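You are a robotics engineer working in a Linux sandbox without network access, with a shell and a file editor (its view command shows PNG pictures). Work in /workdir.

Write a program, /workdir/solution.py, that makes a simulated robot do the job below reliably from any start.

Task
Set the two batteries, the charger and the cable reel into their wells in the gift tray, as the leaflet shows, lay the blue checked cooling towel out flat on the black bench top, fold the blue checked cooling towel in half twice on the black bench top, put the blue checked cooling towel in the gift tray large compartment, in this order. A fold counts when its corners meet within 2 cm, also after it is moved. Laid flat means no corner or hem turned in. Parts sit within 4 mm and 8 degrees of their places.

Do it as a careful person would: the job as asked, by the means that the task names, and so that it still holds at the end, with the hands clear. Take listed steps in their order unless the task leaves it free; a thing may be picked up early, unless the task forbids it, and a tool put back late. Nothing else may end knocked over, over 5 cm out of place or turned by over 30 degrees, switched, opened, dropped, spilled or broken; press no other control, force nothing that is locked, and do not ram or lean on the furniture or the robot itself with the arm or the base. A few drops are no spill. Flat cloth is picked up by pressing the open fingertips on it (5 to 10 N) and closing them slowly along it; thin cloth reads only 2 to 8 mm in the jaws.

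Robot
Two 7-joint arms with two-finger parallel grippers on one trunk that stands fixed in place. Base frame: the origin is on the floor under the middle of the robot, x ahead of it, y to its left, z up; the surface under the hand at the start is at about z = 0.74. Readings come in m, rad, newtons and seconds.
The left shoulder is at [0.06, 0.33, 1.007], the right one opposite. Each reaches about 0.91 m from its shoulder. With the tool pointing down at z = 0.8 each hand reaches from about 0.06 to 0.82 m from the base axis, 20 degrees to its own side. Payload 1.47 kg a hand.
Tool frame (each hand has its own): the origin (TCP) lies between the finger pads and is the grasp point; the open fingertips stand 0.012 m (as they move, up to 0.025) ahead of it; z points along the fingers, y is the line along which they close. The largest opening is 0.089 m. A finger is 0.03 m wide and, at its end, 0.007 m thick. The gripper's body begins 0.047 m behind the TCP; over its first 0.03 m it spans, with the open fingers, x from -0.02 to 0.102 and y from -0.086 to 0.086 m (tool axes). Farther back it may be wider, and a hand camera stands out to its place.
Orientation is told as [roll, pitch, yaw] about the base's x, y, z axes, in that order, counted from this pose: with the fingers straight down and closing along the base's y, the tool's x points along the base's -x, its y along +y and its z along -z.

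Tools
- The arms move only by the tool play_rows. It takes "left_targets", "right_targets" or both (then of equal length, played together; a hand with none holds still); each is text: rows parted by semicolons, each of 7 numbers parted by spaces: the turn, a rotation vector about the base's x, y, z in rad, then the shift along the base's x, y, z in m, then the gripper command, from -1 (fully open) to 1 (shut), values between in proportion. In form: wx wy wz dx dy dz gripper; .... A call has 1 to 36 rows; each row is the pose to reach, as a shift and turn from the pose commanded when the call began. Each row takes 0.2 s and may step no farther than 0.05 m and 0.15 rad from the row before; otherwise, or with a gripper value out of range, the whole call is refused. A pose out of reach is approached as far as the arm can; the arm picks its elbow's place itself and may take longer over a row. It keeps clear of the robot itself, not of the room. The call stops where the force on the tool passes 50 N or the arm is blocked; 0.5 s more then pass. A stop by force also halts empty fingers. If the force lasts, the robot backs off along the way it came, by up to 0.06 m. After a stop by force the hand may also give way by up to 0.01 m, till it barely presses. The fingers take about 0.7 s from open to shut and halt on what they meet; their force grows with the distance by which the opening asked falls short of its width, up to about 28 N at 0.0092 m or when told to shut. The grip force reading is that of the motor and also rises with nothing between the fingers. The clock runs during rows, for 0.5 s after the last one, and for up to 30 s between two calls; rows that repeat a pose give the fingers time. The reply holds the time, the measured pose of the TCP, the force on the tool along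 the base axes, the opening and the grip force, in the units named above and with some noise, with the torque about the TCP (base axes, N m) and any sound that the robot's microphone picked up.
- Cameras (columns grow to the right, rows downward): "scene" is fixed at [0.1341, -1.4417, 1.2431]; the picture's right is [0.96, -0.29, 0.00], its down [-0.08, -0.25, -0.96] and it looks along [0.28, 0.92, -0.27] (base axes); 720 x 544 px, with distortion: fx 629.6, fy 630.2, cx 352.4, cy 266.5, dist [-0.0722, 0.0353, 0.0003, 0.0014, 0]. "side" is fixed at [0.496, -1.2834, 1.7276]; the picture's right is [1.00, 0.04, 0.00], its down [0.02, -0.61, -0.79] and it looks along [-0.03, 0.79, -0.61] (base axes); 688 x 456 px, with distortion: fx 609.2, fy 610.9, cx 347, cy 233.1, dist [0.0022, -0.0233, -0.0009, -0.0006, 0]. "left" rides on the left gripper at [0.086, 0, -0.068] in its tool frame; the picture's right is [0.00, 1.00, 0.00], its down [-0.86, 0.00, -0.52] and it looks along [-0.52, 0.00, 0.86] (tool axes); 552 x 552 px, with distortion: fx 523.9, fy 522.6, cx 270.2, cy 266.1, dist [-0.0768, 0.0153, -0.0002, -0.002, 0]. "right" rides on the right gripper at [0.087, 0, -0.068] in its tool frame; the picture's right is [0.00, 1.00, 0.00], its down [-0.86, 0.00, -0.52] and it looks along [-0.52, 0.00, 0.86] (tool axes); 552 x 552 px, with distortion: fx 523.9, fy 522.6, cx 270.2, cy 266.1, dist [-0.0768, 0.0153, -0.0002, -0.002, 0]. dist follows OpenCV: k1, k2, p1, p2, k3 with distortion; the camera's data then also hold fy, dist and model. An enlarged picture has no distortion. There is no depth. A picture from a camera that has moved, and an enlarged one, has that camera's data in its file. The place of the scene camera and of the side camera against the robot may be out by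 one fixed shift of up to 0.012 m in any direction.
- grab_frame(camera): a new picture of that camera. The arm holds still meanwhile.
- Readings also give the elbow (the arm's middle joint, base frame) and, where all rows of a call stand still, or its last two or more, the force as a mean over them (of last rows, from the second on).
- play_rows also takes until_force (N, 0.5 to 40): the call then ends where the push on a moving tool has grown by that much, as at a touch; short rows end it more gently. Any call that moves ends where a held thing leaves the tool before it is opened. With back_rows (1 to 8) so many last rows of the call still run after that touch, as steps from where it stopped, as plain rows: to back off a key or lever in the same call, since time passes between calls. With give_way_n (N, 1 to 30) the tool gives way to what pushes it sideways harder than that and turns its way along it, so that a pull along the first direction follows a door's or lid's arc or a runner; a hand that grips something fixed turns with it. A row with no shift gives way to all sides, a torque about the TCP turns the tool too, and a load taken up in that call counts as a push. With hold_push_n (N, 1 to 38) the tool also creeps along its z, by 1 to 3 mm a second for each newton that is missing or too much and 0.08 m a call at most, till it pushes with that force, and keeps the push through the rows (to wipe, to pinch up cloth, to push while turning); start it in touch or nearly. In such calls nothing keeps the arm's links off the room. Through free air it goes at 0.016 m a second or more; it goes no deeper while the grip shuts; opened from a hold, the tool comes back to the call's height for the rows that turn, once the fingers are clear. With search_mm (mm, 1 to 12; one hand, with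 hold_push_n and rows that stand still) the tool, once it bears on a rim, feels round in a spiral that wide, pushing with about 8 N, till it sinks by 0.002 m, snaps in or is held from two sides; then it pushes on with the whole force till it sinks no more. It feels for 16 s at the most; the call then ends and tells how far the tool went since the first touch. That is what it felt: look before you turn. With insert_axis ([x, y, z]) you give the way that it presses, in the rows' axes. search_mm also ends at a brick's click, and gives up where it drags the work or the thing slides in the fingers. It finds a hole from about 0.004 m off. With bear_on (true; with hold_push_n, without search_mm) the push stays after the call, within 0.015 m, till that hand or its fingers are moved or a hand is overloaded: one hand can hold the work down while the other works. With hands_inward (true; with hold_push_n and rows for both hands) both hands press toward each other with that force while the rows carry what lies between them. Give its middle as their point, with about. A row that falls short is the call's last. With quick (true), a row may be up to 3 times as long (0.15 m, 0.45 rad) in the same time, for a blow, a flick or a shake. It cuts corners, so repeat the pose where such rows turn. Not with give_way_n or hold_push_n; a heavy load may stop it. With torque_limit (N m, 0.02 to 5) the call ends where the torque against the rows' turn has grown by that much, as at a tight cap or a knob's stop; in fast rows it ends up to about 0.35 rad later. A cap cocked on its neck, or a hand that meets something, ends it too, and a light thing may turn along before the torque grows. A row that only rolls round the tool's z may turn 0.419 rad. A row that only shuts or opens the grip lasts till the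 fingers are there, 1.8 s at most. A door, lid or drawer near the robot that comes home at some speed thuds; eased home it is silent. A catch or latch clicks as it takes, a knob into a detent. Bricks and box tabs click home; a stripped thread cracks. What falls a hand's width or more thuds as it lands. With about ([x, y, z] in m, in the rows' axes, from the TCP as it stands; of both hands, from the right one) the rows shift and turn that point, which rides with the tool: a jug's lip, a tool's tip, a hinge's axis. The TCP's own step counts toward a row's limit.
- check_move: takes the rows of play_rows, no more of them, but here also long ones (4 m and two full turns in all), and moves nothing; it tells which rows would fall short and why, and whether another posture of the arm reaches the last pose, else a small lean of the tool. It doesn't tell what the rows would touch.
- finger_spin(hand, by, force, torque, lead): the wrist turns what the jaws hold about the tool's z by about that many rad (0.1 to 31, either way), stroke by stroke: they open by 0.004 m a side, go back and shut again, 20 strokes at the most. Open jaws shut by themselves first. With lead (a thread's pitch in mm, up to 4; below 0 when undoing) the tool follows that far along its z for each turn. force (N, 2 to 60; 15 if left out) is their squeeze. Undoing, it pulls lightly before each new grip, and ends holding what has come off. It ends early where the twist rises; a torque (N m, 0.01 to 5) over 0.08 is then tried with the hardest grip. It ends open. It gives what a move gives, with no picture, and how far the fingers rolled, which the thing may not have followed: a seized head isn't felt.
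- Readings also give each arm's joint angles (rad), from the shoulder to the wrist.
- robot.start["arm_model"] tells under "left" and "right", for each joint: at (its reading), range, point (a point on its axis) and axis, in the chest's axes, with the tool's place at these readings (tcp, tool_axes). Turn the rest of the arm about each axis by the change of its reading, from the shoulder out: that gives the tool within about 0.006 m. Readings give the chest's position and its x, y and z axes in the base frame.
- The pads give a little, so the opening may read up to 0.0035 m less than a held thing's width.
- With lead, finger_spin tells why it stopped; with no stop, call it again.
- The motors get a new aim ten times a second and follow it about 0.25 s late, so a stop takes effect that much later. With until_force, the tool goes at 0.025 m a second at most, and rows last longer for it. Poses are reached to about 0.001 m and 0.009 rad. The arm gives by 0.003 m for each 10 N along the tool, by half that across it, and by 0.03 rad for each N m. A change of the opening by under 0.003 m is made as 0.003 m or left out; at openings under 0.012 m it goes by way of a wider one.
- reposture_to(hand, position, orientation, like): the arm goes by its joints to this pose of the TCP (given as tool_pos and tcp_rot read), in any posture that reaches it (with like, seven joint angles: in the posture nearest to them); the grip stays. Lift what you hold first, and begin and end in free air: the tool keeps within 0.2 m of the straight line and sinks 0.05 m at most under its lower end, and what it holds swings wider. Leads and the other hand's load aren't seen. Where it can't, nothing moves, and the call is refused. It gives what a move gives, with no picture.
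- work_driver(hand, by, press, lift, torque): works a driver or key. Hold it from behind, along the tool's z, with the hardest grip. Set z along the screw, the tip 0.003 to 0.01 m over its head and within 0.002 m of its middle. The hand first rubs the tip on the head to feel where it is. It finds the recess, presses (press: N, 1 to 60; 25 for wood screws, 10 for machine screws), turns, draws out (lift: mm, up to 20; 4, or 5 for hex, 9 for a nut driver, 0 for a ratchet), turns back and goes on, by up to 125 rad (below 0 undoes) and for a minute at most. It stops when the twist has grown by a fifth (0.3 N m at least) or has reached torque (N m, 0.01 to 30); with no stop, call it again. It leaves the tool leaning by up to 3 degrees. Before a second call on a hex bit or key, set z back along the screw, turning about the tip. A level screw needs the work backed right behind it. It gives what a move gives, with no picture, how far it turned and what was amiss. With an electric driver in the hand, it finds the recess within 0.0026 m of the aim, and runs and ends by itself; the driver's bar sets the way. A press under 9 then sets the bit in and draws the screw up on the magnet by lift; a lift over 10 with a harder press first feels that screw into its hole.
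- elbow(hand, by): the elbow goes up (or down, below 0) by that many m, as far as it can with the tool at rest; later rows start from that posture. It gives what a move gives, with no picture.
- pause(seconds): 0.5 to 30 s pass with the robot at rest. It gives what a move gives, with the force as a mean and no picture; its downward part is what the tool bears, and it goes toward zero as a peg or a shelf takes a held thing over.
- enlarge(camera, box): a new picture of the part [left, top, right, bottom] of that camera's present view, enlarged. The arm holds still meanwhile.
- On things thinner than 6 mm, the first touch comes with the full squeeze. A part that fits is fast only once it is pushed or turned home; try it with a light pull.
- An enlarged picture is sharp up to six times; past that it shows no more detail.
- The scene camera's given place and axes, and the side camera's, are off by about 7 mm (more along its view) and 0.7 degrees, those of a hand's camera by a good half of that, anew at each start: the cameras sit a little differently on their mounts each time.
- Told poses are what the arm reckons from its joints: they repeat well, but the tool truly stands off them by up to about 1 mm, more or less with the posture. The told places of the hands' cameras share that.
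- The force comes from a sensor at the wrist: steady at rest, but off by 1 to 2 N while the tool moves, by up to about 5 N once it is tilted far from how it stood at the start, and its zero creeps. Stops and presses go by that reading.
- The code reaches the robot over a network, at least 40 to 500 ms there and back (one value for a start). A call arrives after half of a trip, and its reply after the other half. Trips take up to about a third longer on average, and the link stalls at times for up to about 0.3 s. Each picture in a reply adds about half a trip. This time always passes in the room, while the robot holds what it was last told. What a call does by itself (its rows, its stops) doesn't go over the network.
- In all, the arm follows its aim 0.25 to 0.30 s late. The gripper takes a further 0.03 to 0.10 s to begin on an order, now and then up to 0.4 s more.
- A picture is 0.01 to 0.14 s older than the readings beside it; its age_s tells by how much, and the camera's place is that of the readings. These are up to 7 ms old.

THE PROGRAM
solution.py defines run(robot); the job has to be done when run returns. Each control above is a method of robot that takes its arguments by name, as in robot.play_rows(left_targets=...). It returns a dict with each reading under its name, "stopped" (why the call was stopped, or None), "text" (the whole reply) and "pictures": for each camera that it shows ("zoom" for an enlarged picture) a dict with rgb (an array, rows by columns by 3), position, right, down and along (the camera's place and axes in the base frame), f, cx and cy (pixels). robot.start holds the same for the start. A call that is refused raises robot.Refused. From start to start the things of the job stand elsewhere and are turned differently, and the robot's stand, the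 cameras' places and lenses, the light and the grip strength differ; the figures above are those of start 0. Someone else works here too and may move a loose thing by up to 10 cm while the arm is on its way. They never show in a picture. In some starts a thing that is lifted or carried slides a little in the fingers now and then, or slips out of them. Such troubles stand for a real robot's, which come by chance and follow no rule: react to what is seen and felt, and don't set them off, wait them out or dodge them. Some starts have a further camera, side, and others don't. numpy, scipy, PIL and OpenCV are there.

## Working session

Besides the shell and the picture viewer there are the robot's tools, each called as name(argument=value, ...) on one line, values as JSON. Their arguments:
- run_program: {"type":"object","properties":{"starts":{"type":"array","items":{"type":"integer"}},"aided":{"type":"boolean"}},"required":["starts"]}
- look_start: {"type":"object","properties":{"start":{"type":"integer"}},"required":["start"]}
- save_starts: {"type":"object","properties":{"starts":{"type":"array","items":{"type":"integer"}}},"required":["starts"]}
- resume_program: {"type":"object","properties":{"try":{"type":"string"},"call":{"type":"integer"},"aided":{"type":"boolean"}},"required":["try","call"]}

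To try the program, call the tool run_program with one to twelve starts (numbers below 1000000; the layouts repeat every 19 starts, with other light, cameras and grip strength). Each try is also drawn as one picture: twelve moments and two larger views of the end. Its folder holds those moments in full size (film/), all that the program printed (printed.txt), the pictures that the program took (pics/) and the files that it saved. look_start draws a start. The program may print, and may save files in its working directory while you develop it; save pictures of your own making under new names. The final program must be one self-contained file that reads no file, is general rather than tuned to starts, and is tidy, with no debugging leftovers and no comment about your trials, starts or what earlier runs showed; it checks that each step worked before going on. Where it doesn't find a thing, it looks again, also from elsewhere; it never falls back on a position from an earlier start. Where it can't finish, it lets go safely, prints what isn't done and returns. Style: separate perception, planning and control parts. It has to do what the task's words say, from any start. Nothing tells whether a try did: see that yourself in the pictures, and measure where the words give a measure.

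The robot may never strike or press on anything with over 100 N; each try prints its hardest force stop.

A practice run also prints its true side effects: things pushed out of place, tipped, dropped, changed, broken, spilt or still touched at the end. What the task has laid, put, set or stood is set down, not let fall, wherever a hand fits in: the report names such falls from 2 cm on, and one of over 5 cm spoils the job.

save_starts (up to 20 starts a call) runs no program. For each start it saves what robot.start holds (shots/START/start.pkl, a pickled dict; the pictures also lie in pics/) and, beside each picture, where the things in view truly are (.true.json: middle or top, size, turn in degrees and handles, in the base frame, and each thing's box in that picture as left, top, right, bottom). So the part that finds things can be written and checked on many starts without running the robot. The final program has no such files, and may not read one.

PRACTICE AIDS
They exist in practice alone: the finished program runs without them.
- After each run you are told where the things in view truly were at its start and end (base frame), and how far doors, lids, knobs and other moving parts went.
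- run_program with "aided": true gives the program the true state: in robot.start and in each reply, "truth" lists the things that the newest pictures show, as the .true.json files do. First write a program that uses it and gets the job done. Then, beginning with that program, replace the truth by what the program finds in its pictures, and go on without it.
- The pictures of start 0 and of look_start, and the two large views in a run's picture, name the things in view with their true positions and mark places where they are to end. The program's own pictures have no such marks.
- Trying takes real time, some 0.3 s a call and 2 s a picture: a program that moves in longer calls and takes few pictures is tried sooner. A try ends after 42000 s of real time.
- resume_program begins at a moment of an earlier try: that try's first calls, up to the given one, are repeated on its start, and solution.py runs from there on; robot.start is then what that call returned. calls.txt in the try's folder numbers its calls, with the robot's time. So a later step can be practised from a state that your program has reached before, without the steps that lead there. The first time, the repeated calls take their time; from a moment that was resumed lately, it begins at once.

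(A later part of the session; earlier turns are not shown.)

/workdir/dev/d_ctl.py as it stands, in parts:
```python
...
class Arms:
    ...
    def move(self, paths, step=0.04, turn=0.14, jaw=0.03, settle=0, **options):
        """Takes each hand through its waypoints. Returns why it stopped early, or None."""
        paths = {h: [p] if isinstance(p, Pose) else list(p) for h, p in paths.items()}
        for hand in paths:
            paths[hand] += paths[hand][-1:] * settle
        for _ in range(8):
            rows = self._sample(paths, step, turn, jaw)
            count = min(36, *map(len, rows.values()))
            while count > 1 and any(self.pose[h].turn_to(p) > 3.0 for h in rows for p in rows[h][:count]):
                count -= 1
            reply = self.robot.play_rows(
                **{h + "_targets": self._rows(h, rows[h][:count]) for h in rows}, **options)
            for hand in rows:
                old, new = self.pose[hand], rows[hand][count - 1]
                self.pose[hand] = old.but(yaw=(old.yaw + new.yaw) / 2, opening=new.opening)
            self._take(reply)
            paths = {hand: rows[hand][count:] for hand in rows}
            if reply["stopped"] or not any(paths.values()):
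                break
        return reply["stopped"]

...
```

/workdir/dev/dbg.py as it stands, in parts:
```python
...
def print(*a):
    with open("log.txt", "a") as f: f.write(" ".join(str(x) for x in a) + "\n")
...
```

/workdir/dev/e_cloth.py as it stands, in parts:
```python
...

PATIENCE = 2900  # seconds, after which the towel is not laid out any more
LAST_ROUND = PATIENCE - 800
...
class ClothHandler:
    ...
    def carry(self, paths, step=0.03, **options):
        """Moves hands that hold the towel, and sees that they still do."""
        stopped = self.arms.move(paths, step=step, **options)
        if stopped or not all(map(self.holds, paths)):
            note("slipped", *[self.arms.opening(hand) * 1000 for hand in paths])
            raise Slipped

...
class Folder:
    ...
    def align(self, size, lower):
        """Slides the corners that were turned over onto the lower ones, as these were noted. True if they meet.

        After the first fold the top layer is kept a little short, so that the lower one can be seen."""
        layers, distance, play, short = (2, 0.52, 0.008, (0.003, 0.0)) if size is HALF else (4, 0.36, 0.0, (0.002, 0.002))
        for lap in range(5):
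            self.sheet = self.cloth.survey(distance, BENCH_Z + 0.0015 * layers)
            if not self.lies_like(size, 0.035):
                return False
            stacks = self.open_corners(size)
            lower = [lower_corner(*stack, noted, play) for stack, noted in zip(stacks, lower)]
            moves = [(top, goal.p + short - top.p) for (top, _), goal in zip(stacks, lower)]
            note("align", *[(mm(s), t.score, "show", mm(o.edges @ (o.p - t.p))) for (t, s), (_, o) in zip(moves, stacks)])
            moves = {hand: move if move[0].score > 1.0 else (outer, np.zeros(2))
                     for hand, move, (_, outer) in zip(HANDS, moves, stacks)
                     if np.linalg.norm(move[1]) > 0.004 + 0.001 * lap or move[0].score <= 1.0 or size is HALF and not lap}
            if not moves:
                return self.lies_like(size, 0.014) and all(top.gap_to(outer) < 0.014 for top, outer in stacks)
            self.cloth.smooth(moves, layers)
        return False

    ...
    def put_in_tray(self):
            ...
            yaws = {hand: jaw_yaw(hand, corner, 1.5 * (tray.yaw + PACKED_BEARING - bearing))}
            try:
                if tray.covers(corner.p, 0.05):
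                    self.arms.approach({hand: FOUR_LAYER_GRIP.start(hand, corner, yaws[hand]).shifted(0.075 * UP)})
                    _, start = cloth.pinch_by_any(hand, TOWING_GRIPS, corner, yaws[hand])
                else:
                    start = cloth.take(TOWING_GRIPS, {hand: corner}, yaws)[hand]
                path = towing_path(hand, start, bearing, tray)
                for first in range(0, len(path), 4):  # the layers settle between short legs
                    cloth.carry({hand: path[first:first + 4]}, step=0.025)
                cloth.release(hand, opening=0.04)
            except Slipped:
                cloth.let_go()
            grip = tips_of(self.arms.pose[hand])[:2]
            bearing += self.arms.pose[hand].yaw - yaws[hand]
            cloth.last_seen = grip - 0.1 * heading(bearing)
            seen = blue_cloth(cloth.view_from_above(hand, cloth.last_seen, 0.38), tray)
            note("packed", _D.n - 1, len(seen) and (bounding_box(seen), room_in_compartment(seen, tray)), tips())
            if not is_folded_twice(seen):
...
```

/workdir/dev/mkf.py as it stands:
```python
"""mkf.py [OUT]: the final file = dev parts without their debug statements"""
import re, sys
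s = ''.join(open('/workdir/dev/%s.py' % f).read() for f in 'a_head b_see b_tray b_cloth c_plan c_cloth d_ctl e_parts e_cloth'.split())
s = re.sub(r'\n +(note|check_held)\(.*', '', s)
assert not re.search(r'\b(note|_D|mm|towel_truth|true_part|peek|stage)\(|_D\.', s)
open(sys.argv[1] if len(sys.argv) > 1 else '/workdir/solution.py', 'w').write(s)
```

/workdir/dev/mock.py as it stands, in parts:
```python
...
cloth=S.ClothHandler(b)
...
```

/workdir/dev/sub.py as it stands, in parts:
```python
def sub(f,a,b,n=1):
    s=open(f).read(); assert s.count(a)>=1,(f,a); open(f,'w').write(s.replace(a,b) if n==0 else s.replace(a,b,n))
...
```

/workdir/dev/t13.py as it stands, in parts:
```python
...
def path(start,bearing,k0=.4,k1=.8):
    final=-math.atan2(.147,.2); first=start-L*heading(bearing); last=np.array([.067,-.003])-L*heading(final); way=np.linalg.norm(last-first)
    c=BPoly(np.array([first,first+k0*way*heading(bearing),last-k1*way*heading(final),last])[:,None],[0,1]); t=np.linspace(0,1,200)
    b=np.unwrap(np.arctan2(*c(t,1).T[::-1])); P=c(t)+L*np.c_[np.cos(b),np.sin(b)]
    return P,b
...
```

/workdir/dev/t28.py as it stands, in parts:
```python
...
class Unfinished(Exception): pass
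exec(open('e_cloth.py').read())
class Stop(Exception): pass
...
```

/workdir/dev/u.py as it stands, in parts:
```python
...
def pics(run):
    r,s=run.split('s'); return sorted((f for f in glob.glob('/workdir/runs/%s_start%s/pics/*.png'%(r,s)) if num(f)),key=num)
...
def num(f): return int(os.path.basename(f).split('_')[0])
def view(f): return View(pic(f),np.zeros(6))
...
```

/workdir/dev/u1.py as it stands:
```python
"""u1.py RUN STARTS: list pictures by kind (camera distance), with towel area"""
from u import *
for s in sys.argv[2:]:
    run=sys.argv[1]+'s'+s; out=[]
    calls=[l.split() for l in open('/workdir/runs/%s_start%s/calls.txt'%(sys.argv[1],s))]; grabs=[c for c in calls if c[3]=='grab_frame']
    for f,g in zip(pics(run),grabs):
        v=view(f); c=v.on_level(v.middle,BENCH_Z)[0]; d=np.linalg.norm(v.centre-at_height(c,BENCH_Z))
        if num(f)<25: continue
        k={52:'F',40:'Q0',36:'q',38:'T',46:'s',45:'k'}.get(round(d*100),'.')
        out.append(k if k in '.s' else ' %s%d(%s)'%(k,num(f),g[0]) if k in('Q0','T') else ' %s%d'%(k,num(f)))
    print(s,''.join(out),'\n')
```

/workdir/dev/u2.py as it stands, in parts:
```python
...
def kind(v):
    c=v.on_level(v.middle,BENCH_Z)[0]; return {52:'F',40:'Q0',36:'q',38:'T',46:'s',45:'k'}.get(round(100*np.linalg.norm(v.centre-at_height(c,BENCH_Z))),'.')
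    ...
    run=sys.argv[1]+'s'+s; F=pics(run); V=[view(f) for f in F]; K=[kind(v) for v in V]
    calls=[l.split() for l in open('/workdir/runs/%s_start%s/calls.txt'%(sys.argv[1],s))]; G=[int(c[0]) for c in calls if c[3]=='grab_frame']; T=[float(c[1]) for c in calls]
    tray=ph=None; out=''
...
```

```bash
cd /workdir/runs; tail -42 096_start79/calls.txt | tr '\n' ';' | sed 's/play_rows/P/g; s/grab_frame/G/g'; echo; echo; tail -36 098_start103/calls.txt | tr '\n' ';' | sed 's/play_rows/P/g; s/grab_frame/G/g'; cd ../dev; python3 u2.py 098 103 104 105 106 107 108 109 111 112 113 114
```

```text
363 775.1 s G;364 777.1 s P;365 780.2 s reposture_to;366 781.9 s P;367 782.3 s G;368 784.6 s P;369 786.2 s P;370 787.9 s P;371 789.5 s P;372 789.9 s G;373 792.2 s P;374 792.5 s G;375 793.8 s P;376 799.7 s P;377 800.1 s G;378 801.6 s P;379 802.0 s G;380 804.1 s P;381 804.4 s G;382 806.7 s P;383 807.1 s G;384 809.6 s P;385 810.0 s G;386 814.9 s P;387 815.3 s G;388 818.4 s P;389 818.7 s G;390 821.5 s P;391 822.9 s P;392 826.0 s P;393 826.4 s G;394 829.0 s P;395 831.0 s P;396 833.3 s P;397 836.2 s P;398 837.5 s P;399 839.8 s P;400 840.2 s G;401 842.1 s P;402 842.5 s G;403 844.4 s P;404 848.7 s P;

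347 656.5 s P;348 656.6 s G;349 659.2 s P;350 659.5 s G;351 661.4 s P;352 664.3 s reposture_to;353 665.8 s P;354 666.0 s G;355 667.9 s P;356 669.0 s P;357 670.5 s P;358 672.0 s P;359 673.9 s P;360 674.8 s P;361 680.5 s P;362 682.2 s P;363 684.0 s P;364 685.9 s P;365 688.0 s P;366 689.9 s P;367 692.0 s P;368 694.0 s P;369 695.8 s P;370 697.4 s P;371 698.8 s P;372 700.6 s P;373 702.5 s P;374 704.6 s P;375 706.9 s P;376 708.1 s P;377 711.0 s P;378 711.2 s G;379 712.6 s P;380 712.7 s G;381 714.3 s P;382 718.4 s P;103 Q345 [ 1 10] [4 4] | tow 24 calls 45s dts 1.5 1.9 0.9 5.7 1.7 1.8 1.9 2.1 1.9 | tray [3 3] g5
104 Q352 [ 1 11] [6 5] | tow 21 calls 34s dts 1.9 1.0 1.5 1.3 1.7 1.7 | tray [ 7 15] g17
104 Q1364
105 Q455 [-1  4] [-1 15] [ 5 14]
105 Q824 [2 8] | tow 24 calls 43s dts 1.5 1.5 1.9 1.0 5.7 1.6 1.8 1.5 1.5 | tray [ 6 16] g17
105 Q1171 [7 8] [4 5] | tow 22 calls 45s dts 1.6 1.9 0.9 5.7 1.7 2.0 1.5 | tray [ 8 11] g13
106 Q338 [-1 15] [7 7] | tow 21 calls 37s dts 2.1 1.1 1.3 1.5 1.9 1.8 | tray [7 7] g10
107 Q363 [3 6] [2 5] | tow 25 calls 45s dts 1.5 1.5 1.6 1.9 1.0 5.7 1.3 1.9 2.1 2.0 | tray [12 13] g18
107 Q658 [5 5] | tow 24 calls 43s dts 1.6 1.5 1.9 1.0 1.9 1.1 3.0 2.3 2.9 | tray [14 18] g23
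107 Q1023 [ 1 16] [6 3] | tow 31 calls 54s dts 1.6 1.9 0.9 1.6 2.1 2.1 1.6 1.3 1.6 2.4 1.0 5.7 1.3 2.1 1.6 1.5 | tray [ 2 10] g10
108 Q286 [3 6] | tow 23 calls 41s dts 1.4 1.5 2.0 1.0 5.7 1.6 1.7 1.5 | tray [ 7 17] g19
108 Q916 [1 2] [5 3] | tow 22 calls 34s dts 1.9 0.8 1.5 1.1 1.9 1.6 1.8 | tray [20  7] g21
108 Q1256 [2 5] | tow 25 calls 38s dts 1.5 1.5 1.5 1.9 0.8 1.5 1.2 2.0 1.7 1.4 | tray [1 8] g8
109 Q335 [2 9] [3 7] | tow 23 calls 40s dts 1.5 1.4 1.9 0.9 1.2 1.7 1.9 1.4 | tray [7 6] g9
111 Q496 [2 7] | tow 27 calls 45s dts 1.5 1.6 2.5 0.9 1.6 1.3 1.7 2.1 2.1 2.0 2.1 2.2 | tray [2 6] g7
112 Q475 [2 6] | tow 26 calls 44s dts 1.4 1.5 1.4 1.8 0.8 5.7 1.1 1.9 1.8 2.3 1.8 | tray [2 5] g5
113 Q435 [3 3] | tow 23 calls 35s dts 1.4 1.8 0.8 1.4 1.6 1.7 1.4 2.0 | tray [16 13] g20
113 Q884 [1 6] | tow 24 calls 40s dts 1.5 1.8 0.8 5.6 1.5 1.8 1.6 1.8 2.0 | tray [ 3 12] g12
114 Q415 [4 3] | tow 31 calls 50s dts 1.5 1.9 0.9 1.3 1.6 2.1 1.5 1.3 1.5 1.9 1.1 1.7 1.0 1.8 1.6 2.1 | tray [11 10] g15
```

```bash
cd /workdir/dev; python3 u1.py 098 104 105 107 108 110 113; cat ../runs/098_start1{04,05,10}/printed.txt
```

```text
104 ............ k60................ k158 k160 k162 F169 F172.s.s. F249 F281.. F317 F332. Q0352(307) q380 q391. k406. T432(383) T439(390) q441 k445 F467 F470.s. F522.s.s F578.s.s F633.s.s F690.. F733 F755.. F795 F816.. F853 F856 F871 F885 F899 F913 F926 k929 F948.s. F1001. F1026 F1029. F1055 F1058. F1082 F1085.s.s F1136 F1139.s.s F1193.s.s. F1266 F1288.. F1330 F1345. Q01364(1291) 

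105 ............ k60........................ k216 F221 F224.s.s F285.s.s. F363 F377.. F412 F427. Q0455(406) q483 q492 q502 F505 k508 F528.s.s F593.s.s. F665 F696.. F734 F755.. F790 F805. Q0824(762) q851. k865. T894(830) T901(837) q903 k906 F928.s.s F987.. F1030.. F1066 F1095.. F1129 F1143. Q01171(1101) q1197 q1206. k1221. T1247(1176) T1254(1183) q1256 

107 ............. k63................ k164 F170 F175.s.s F236.. F279 F293.. F328 F343. Q0363(317) q390 q399. k414. T444(394) q446 k450 F472.s.s F529.. F566 F580.. F623 F638. Q0658(599) q683. k698. T727(666) q729 k732 F753.s.s F815.s.s F867.s.s. F942 F955.. F989 F1003. Q01023(955) q1048 q1057. k1072. T1107(1038) T1118(1049) q1120 

108 ............ k62............ k150 F156 F159.s. F214.. F250 F265. Q0286(246) q314. k329. T358(313) q360 k363 F385.s.s F446.s.s F501.s.s F561.s.s F615.. F656 F669.. F707 F710 F713.. F750 F779.. F817 F839.. F882 F896. Q0916(852) q943 q952. k966. T993(927) T1000(934) q1002 k1005 F1026 F1029.s. F1084.s.s F1138.. F1179 F1192.. F1223 F1237. Q01256(1186) q1283. k1297. T1326(1255) q1328 

110 ........... k59............... k154 F160 F163.s.s F229.. F270.. F310 F324.. F361 F364 F367.. F405.. F444 F466 F480.. F517 F520 F535 F550 F564 F579 F593 k597 F616.s.s F676.s.s. F749 F763.. F797 F811. Q0830(768) F833 k836 F856.s.s. F928.. F969.. F1007.. F1044 F1057 F1060.. F1099 F1120.. F1153 F1167 F1180 F1194 F1207 F1220 k1223 F1242. F1267 F1270. F1294 F1297. F1321 F1324. F1347 F1350. F1374.s.s. F1446 F1460.. F1502 F1516. Q01536(1461) 

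113 ......... k57............ k148 F154.s.s. F232 F235.s.s F298.. F342.. F382 F385 F400 F415. Q0435(384) q461. k476. T504(450) T516(461) q518 k521 F545.s.s F604.s. F652.s.s F706.. F743.. F793 F806.. F842 F856. Q0884(818) q910. k924. T952(885) T964(896) q966 

The towel is not neat in the tray: folding it anew.
The towel is not neat on the bench: folding it anew.
Not done: the towel flat, folded twice and into the tray (the towel's corners do not meet in the tray)
The towel is not neat on the bench: folding it anew.
The towel is not neat in the tray: folding it anew.
The towel is not neat on the bench: folding it anew.
The towel is not neat on the bench: folding it anew.
The towel is not neat on the bench: folding it anew.
The towel is not neat on the bench: folding it anew.
Not done: the towel flat, folded twice and into the tray (the towel's corners do not meet in the tray)
```

```bash
cd /workdir/dev; sed -n '/^class Sheet/,$p' b_cloth.py | sed -n '/def check_waves/,$p' | head -190
```

```text
    def check_waves(self, p, first, second, size=CHECK):
        """The check's waves along two directions in a square patch: size near 1 where it lies flat and square."""
        steps = np.arange(0.002, 0.002 + size, 0.001) + 0.0005
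        patch = self.value(self.blueness, p + steps[:, None, None] * first + steps[:, None] * second)
        patch = (patch - patch.mean()) / (patch.std() + 1e-3)
        wave = np.exp(-2j * math.pi * steps / CHECK)
        return 2.3 * np.array([(patch.mean(axis=1) * wave).mean(), (patch.mean(axis=0) * wave).mean()]) * math.sqrt(2)

    def corner_at(self, index, skip, span):
        """The corner formed by the outline's stretches before and after a point, if they are square."""
        lines = []
        for way in (1, -1):
            at = (index + way * np.arange(round(skip / self.SPACING), round(span / self.SPACING) + 1)) % len(self.outline)
            if not self.sure[at].all():
                return None
            lines.append(fit_line(self.outline[at]))
        (a, first, rough_a), (b, second, rough_b) = lines
        skew = wrap(angle_of(second) - angle_of(first) - math.pi / 2)
        if abs(skew) > 0.4 or max(rough_a, rough_b) > 0.0015:
            return None
        p, inward = crossing(a, first, b, second), unit(first + second)
        score = np.abs(self.check_waves(p, first, second)).min() - 1.2 * abs(skew) - 250 * max(rough_a, rough_b)
        return Corner(p, inward, self.bluntness(p, inward), score)

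    def bluntness(self, p, inward):
        offsets = self.outline - p
        return max(0.0, np.min(offsets[np.linalg.norm(offsets, axis=1) < 0.06] @ inward, initial=0.06))

    def corners(self):
        """The outline's square corners at which the check runs with both edges, best first."""
        count, found = len(self.outline), []
        if count < 60:
            return []
        before, after = self.outline - np.roll(self.outline, 15, axis=0), np.roll(self.outline, -15, axis=0) - self.outline
        turn = np.arctan2(before[:, 0] * after[:, 1] - before[:, 1] * after[:, 0], np.sum(before * after, axis=1))
        for index in np.flatnonzero(turn > 0.7)[::2]:
            for skip, span, handicap in ((0.005, 0.03, 0.1), (0.006, 0.05, 0.0), (0.02, 0.06, 0.1)):
                corner = self.corner_at(index, skip, span)
                if corner and corner.blunt < 0.03:
                    found.append(replace(corner, score=corner.score - handicap))
        found.sort(key=lambda corner: -corner.score)
        best = []
        for corner in found:
            if corner.score > -0.2 and all(np.linalg.norm(corner.p - other.p) > 0.025 for other in best):
                best.append(corner)
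        return best

    def corner_near(self, guess):
        """The outline's corner that matches a guess, or else the guess."""
        return next((corner for corner in self.corners if corner.score > 0.4 and corner.gap_to(guess) < 0.015
                     and corner.inward @ guess.inward > 0.9), guess)

    def corner_phases(self):
        """For each corner of the flat towel, the phases with which the check's waves leave it along its edges."""
        points, sides = self.shape.points, []
        for a, b in zip(points, np.roll(points, -1, axis=0)):
            along = unit(b - a)
            sides.append(np.mean([self.check_waves(a + along * at, along, left_of(along), 2 * CHECK)[1]
                                  for at in np.arange(CHECK, np.linalg.norm(b - a) - 3 * CHECK, CHECK)]))
        return [np.angle([sides[k - 1], sides[k]]) for k in range(4)]

    def corner_by_check(self, guess, phases):
        """Where, within half a check of a guess, the top layer's check has its corner. A bent tip does not affect this."""
        corner, skip = guess, 0.014
        for _ in range(2):
            middle = corner.p + (skip + CHECK) * corner.edges.sum(axis=0)
            turned = [Corner(middle, heading(angle_of(guess.inward) + turn)) for turn in np.arange(-0.25, 0.26, 0.01)]
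            waves = [self.check_waves(middle - CHECK * c.edges.sum(axis=0), *c.edges, 2 * CHECK) for c in turned]
            best, wave = max(zip(turned, waves), key=lambda pair: np.abs(pair[1]).sum())
            depth = wrap(CHECK + (np.angle(wave) - phases) * CHECK / (2 * math.pi), best.edges @ (middle - guess.p), CHECK)
            corner = Corner(middle - depth @ best.edges, best.inward, score=np.abs(wave).min())
        return corner

    def edge_near(self, p, across, along):
        """How far `across` from a point the cloth begins, on a short stretch `along` from there, also in the tray."""
        steps = np.arange(-0.035, 0.025, 0.0005)
        points = p + steps[:, None, None] * across + np.arange(0.012, 0.047, 0.001)[:, None] * along
        blue = np.percentile(self.value(self.blueness, points), 65, axis=1)
        ground = max(blue[:6].mean(), 0.0)
        blur = 5.0 * (self.cell - 0.0007)
        return blur + steps[np.argmax(blue > ground + 0.3 * (np.percentile(blue[-60:], 15) - ground) + 0.02)]

    def outermost(self, corner):
        """The corner that the edges of all layers together make near a given one."""
        depths = [self.edge_near(corner.p, *edges) for edges in (corner.edges, corner.edges[::-1])]
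        return Corner(corner.p + depths @ corner.edges, corner.inward)

    def stack_at(self, guess, phases, edge, checks, behind=0.007):
        """At a corner where layers lie on each other: the top layer's corner and the outermost one.

        The top layer's check is followed along one `edge` from some `checks` away, where its crease keeps it in place.
        Along that edge, its corner is taken to lie about so far `behind` the outermost one."""
        outer = self.outermost(self.outermost(guess))
        along, across = outer.edges[edge], outer.edges[1 - edge]
        start = outer.p + (checks * CHECK + behind) * along
        top = replace(outer, p=start + (self.edge_near(start, across, along) + 0.002) * across)
        for _ in range(checks):
            top = self.corner_by_check(top, phases)
            top.p -= CHECK * top.edges[edge]
        return self.corner_by_check(top, phases), outer

    def tip_at(self, p):
        """The outline's point `p` as a corner that faces the cloth around it."""
        cloth = self.origin + self.cell * np.argwhere(self.mask)[::7, ::-1]
        return Corner(p, unit((cloth[np.linalg.norm(cloth - p, axis=1) < 0.05] - p).sum(axis=0)))

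    def tip_farthest_from(self, p):
        tip = self.tip_at(self.outline[np.argmax(np.linalg.norm(self.outline - p, axis=1))])
        return next((corner for corner in self.corners if corner.score > 0.6 and corner.gap_to(tip) < 0.02), tip)

    def shape(self):
        """The four-sided figure that fits the outline, or None where that is nothing like a rectangle."""
        if len(self.outline) < 60:
            return None
        box = cv2.minAreaRect(np.float32(self.outline * 1000))
        if self.area < 0.75e-6 * box[1][0] * box[1][1]:
            return None
        points = cv2.boxPoints(box).astype(float) / 1000
        points = points[np.argsort([angle_of(p - points.mean(axis=0)) for p in points])]
        for band in (0.04, 0.012, 0.006):
            lines, ragged = [], 0.0
            for a, b in zip(points, np.roll(points, -1, axis=0)):
                along, off = ((self.outline - a) @ np.column_stack([unit(b - a), left_of(unit(b - a))])).T
                beside = (along > 0.022) & (along < np.linalg.norm(b - a) - 0.022) & (off < 0.06)
                near = np.flatnonzero(beside & (np.abs(off) < band))
                if len(near) < 12:
                    return None
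                lines.append(fit_line(self.outline[near[np.argsort(along[near])]])[:2])
                ragged = max(ragged, np.abs(off[beside]).max())
            points = np.array([crossing(*lines[k - 1], *lines[k]) for k in range(4)])
        inwards = [unit(lines[k][1] - lines[k - 1][1]) for k in range(4)]
        return Shape([Corner(p, inward, self.bluntness(p, inward)) for p, inward in zip(points, inwards)], ragged)


def blue_cloth(view, tray):
    """Points on the towel's blue checks. Unlike a Sheet, this also holds on the light ground of the tray."""
    cells = np.stack(np.meshgrid(np.arange(-150, 151), np.arange(-150, 151)), axis=-1)
    points = view.on_level(view.middle, BENCH_Z)[0] + 0.002 * cells
    points = np.dstack([points, np.full(points.shape[:2], TRAY_FLOOR + 0.005)])
    red, _, blue = np.moveaxis(view.sample(points, cv2.GaussianBlur(view.rgb, (0, 0), 1.2)), -1, 0)
    among_wells = tray.covers(points, 0.01) & (tray.local(points)[..., 1] < DIVIDER_Y - 0.004)
    mask = (blue - red > 0.1 * (blue + red + 40)) & view.shows(points) & ~among_wells & ~tray.in_leaflet_zone(points)
    mask = cv2.morphologyEx(mask.astype(np.uint8), cv2.MORPH_OPEN, disc(3))
    labels, count = ndimage.label(cv2.morphologyEx(mask, cv2.MORPH_CLOSE, disc(13)))
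    return max((points[labels == label][:, :2] for label in range(1, count + 1)), key=len, default=np.zeros((0, 2)))


def is_folded_twice(cloth):
    if len(cloth) < 1000:
        return False
    _, _, length, width = bounding_box(cloth)
    return -0.025 < length - QUARTER[1] < 0.022 and -0.025 < width - QUARTER[0] < 0.022


def room_in_compartment(cloth, tray):
    """How far the towel stays clear of the large compartment's walls; below 0 where it reaches over them."""
    return np.min(COMPARTMENT_HALF - np.abs(tray.local(cloth) - [0.0, COMPARTMENT_Y]))


def leading_corner(cloth, near):
    """The corner of a folded towel that is nearest to a place, and the bearing of the diagonal toward it."""
    middle, lie, length, width = bounding_box(cloth)
    along, across = (way * np.sign(way @ (near - middle)) for way in (heading(lie), left_of(heading(lie))))
    diagonal = along * length + across * width
    return Corner(middle + diagonal / 2, -unit(along + across)), angle_of(diagonal)
```

```bash
cd /workdir/dev; python3 u.py 4 480 .24 098s110:480,517,520,535,550,564,579,593,1120,1153,1167,1220
```

```text
(no output)
```

View /workdir/v/a.jpg

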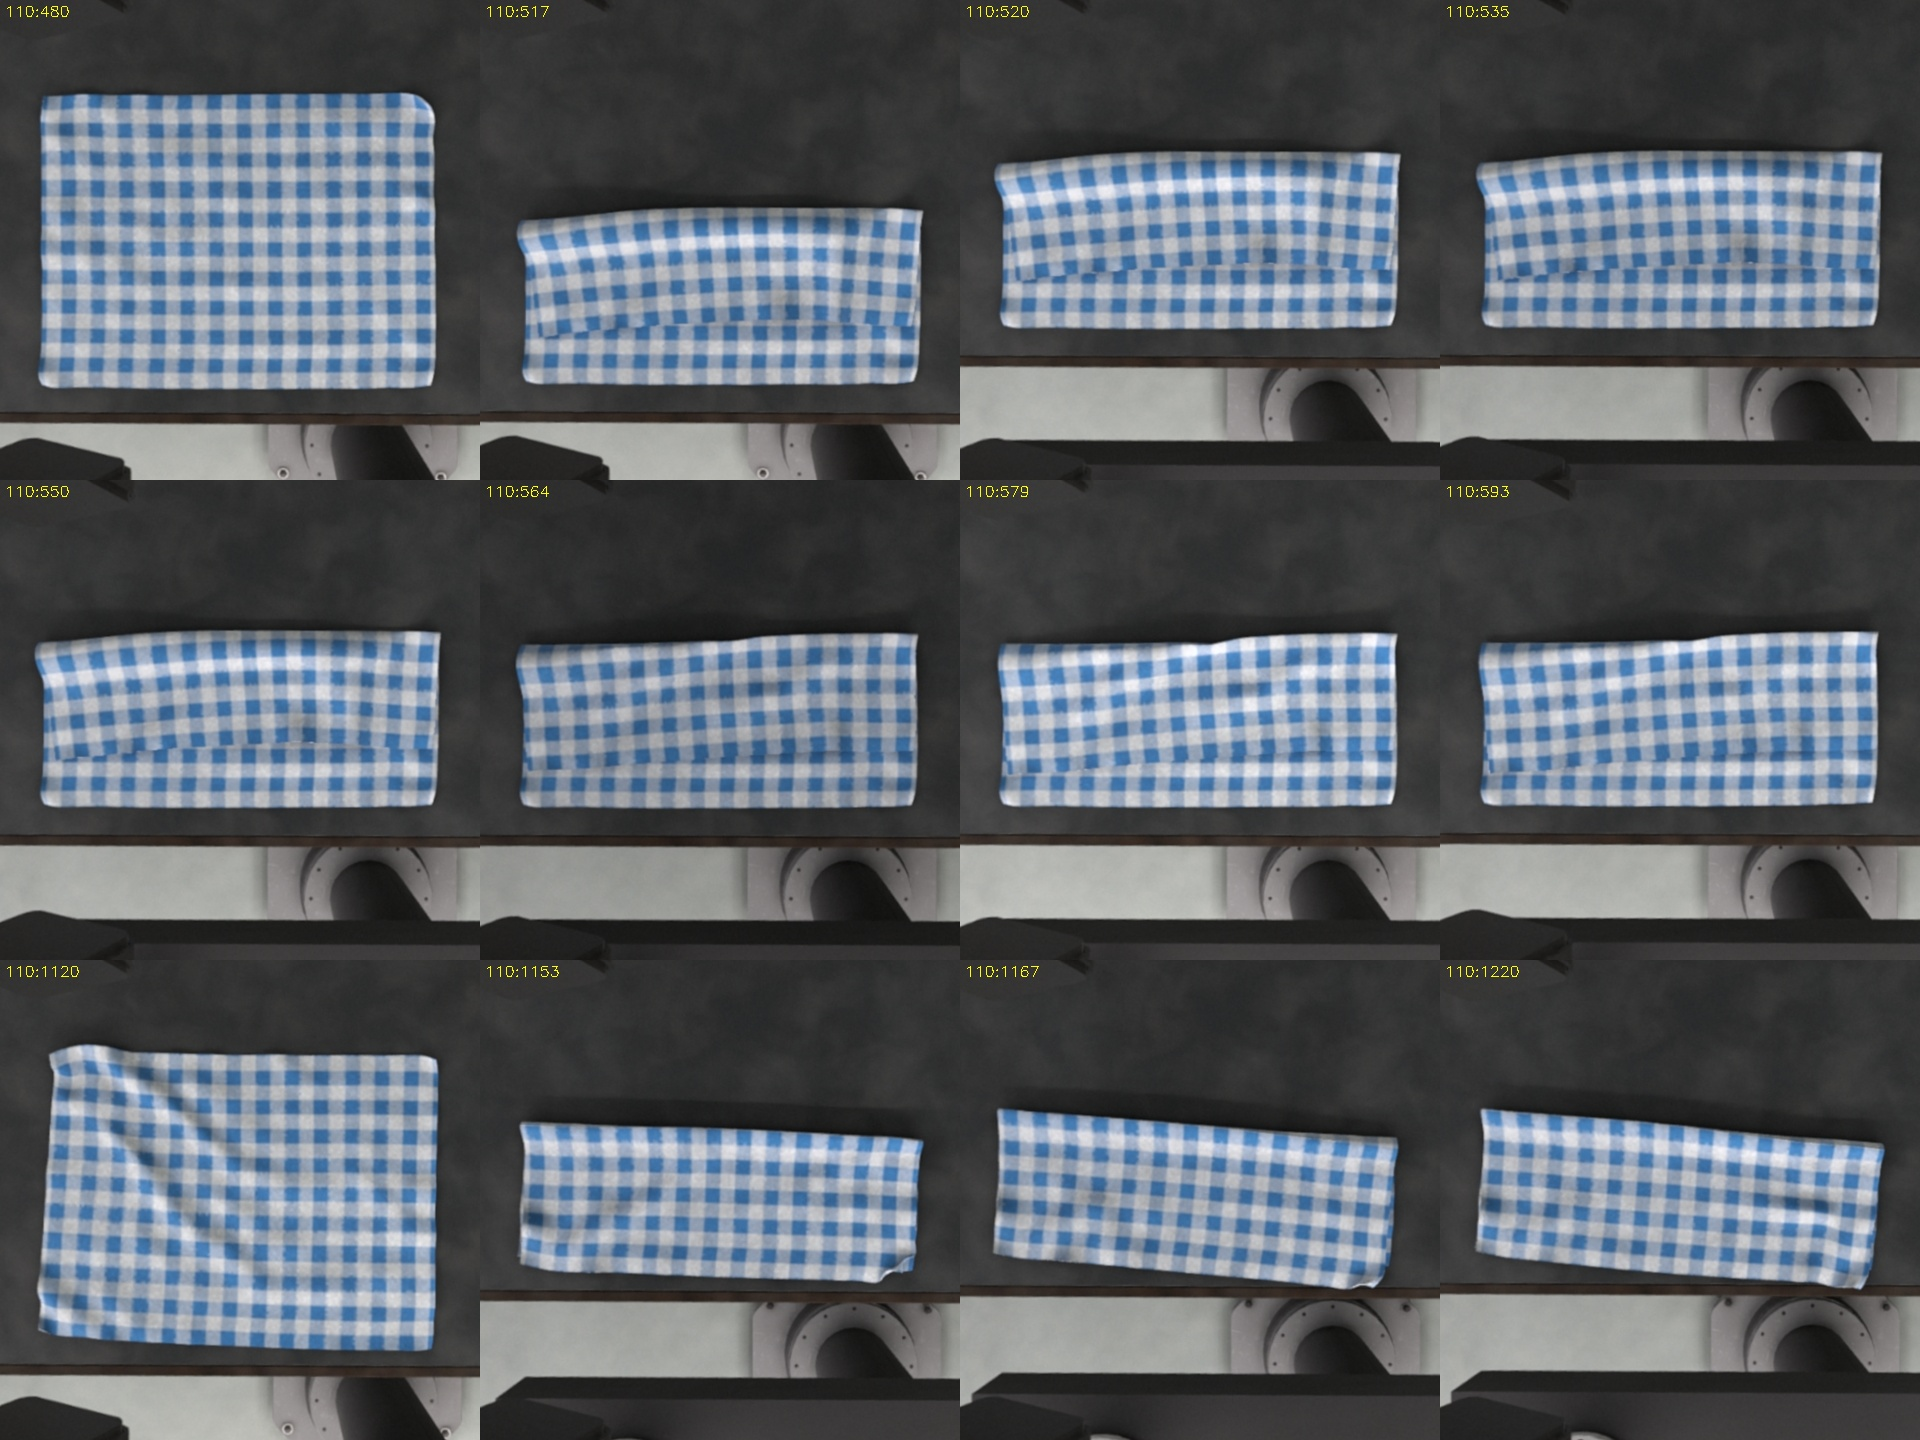

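```bash
cd /workdir/dev; cat > u3.py <<'E'
"""u3.py RUN STARTS: the last flat picture before the last first fold, and the half fold before the last second fold"""
from u2 import *
import re
out=[]
for s in sys.argv[2:]:
    run=sys.argv[1]+'s'+s; F=pics(run); K=[kind(view(f)) for f in F]
    q=max(i for i,k in enumerate(K) if k=='Q0'); half=max(i for i in range(q) if K[i]=='F')
    flat=max(i for i in range(half) if K[i]=='F' and K[i+1]=='.' and K[i+2]=='.')
    out.append((run,num(F[flat]),num(F[half]),num(F[-1])))
for k in (1,2,3): print(' '.join('%s:%d'%(o[0],o[k]) for o in out))
E
python3 u3.py 098 103 104 105 106 107 108 109 110 111 112 113 114 | tee /tmp/l.txt; python3 u.py 4 480 .23 $(sed -n 1p /tmp/l.txt)
```

```text
098s103:274 098s104:1288 098s105:1095 098s106:257 098s107:955 098s108:1192 098s109:265 098s110:1460 098s111:427 098s112:405 098s113:806 098s114:347
098s103:325 098s104:1345 098s105:1143 098s106:318 098s107:1003 098s108:1237 098s109:315 098s110:1516 098s111:476 098s112:455 098s113:856 098s114:396
098s103:428 098s104:1364 098s105:1256 098s106:425 098s107:1120 098s108:1328 098s109:424 098s110:1536 098s111:572 098s112:550 098s113:966 098s114:496
```

View /workdir/v/a.jpg

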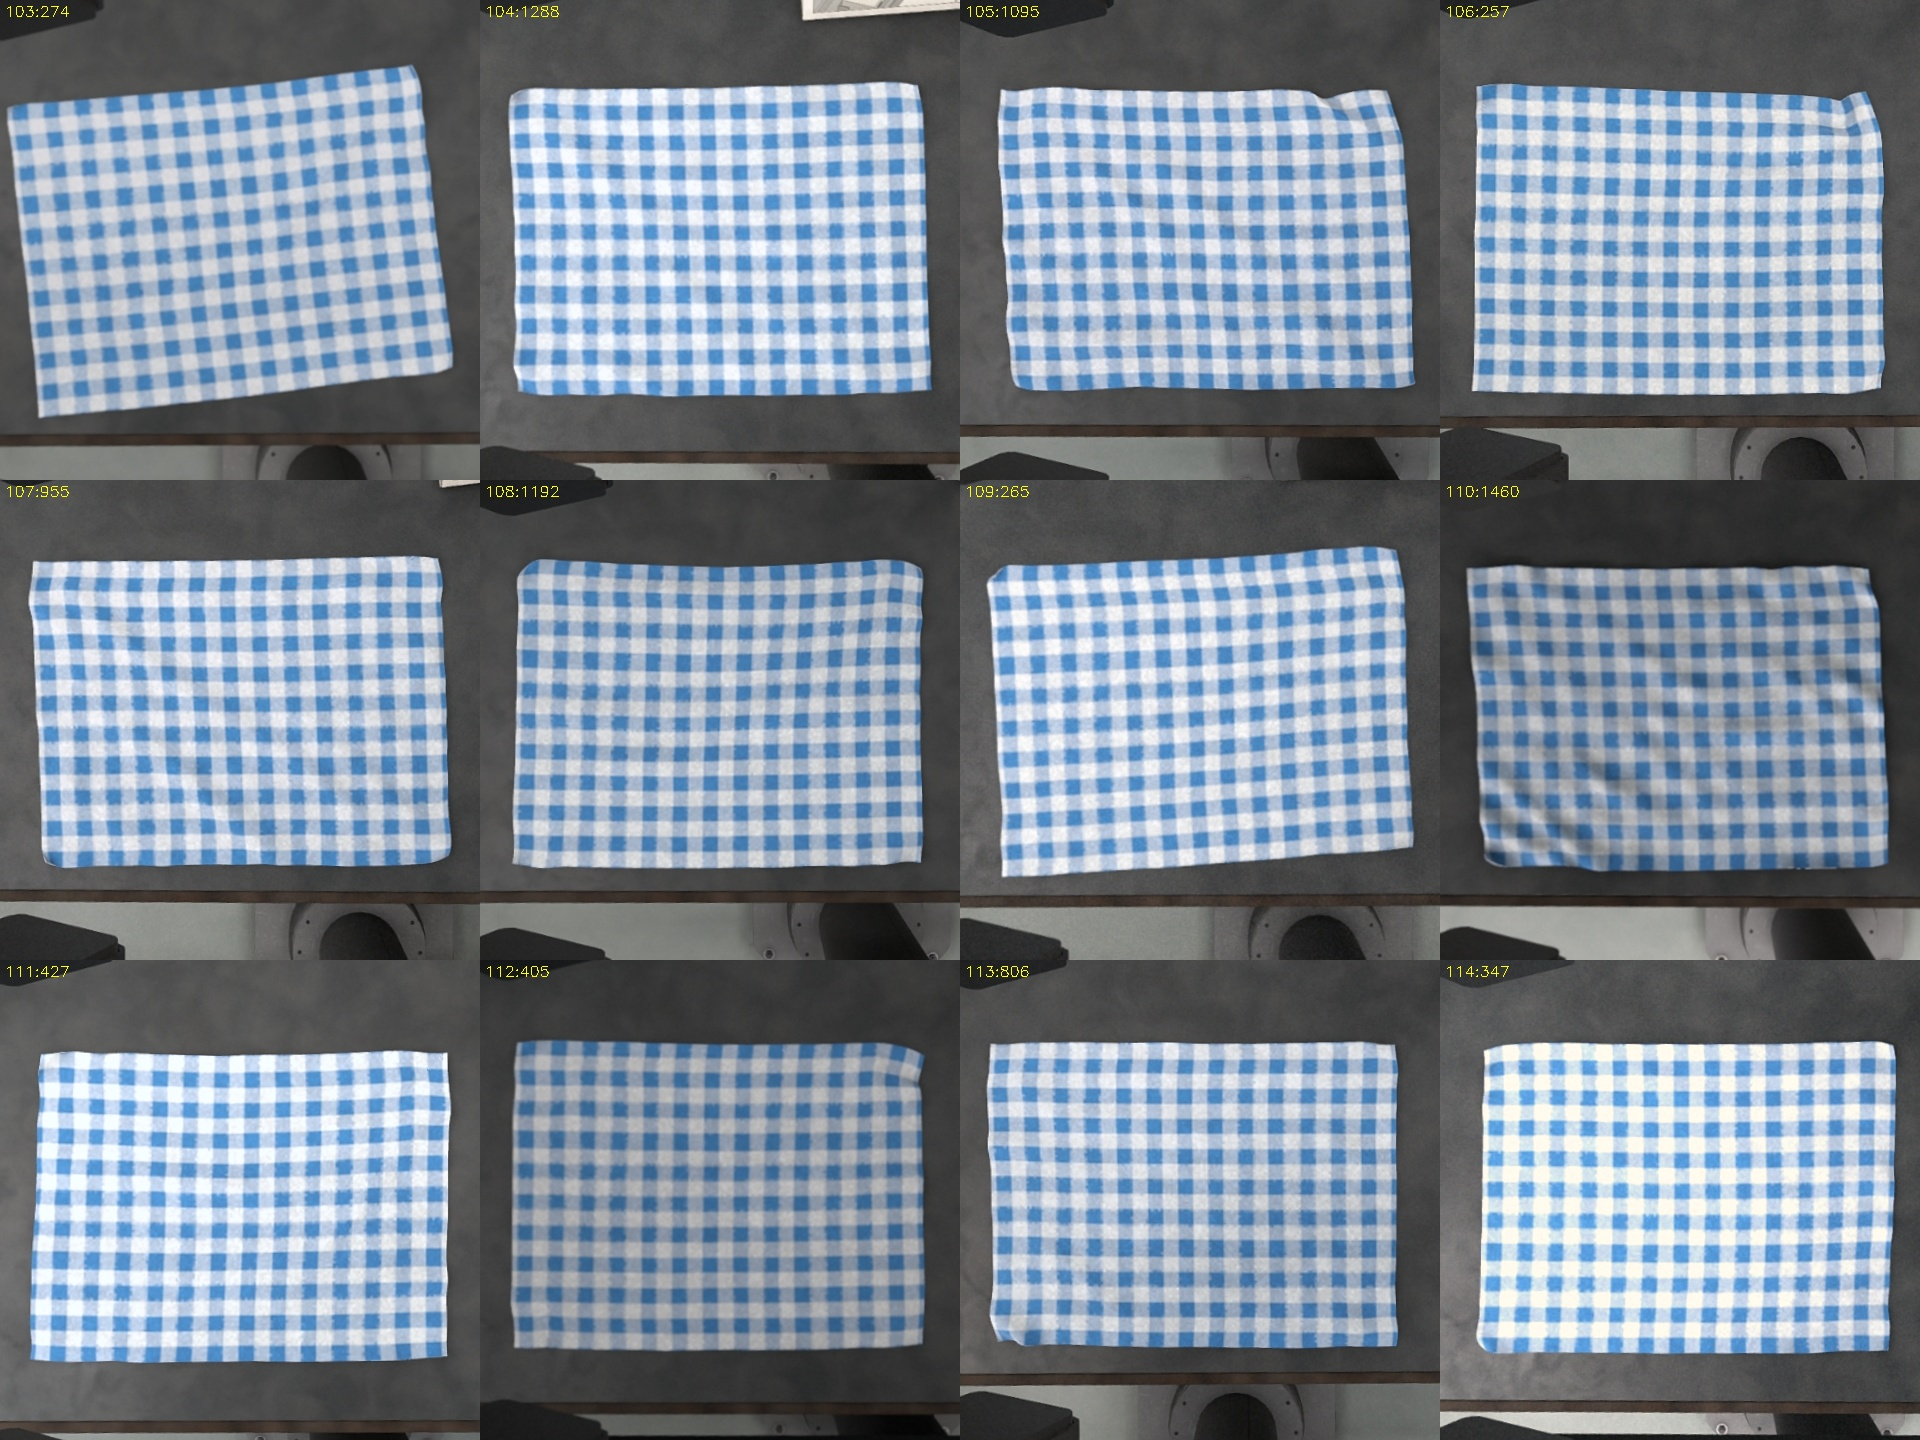

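```bash
cd /workdir/dev; mkdir -p old/v98; cp a_head.py b_*.py c_plan.py c_cloth.py d_ctl.py e_*.py old/v98/; cat > /tmp/p.py <<'E'
from sub import *
sub('e_cloth.py','''                for first in range(0, len(path), 4):  # the layers settle between short legs
                    cloth.carry({hand: path[first:first + 4]}, step=0.025)
''','''                for leg in filter(None, (path[:3], path[3:7], path[7:12], path[12:])):  # no halt over the tray's rim
                    cloth.carry({hand: leg}, step=0.025)
''')
sub('e_cloth.py','(4, 0.36, 0.0, (0.002, 0.002))','(4, 0.36, 0.0, (0.0, 0.0))')
sub('e_cloth.py','PATIENCE = 2900','PATIENCE = 3400')
E
PYTHONPATH=. python3 /tmp/p.py; python3 mkf.py; diff ../runs/098_start103/solution.py ../solution.py; python3 lint.py ../solution.py | grep -v -E "unused local|self.hand|SPACING"; timeout 200 python3 mock.py | tail
```

```text
1695c1695
< PATIENCE = 2900  # seconds, after which the towel is not laid out any more
---
> PATIENCE = 3400  # seconds, after which the towel is not laid out any more
2148c2148
<         layers, distance, play, short = (2, 0.52, 0.008, (0.003, 0.0)) if size is HALF else (4, 0.36, 0.0, (0.002, 0.002))
---
>         layers, distance, play, short = (2, 0.52, 0.008, (0.003, 0.0)) if size is HALF else (4, 0.36, 0.0, (0.0, 0.0))
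2190,2191c2190,2191
<                 for first in range(0, len(path), 4):  # the layers settle between short legs
<                     cloth.carry({hand: path[first:first + 4]}, step=0.025)
---
>                 for leg in filter(None, (path[:3], path[3:7], path[7:12], path[12:])):  # no halt over the tray's rim
>                     cloth.carry({hand: leg}, step=0.025)
lines 2257 longest 124
flat True
half True
quarter False
tray True
lay True
The towel is not neat on the bench: folding it anew.
The towel is not neat in the tray: folding it anew.
U the towel's corners do not meet in the tray [3]
```

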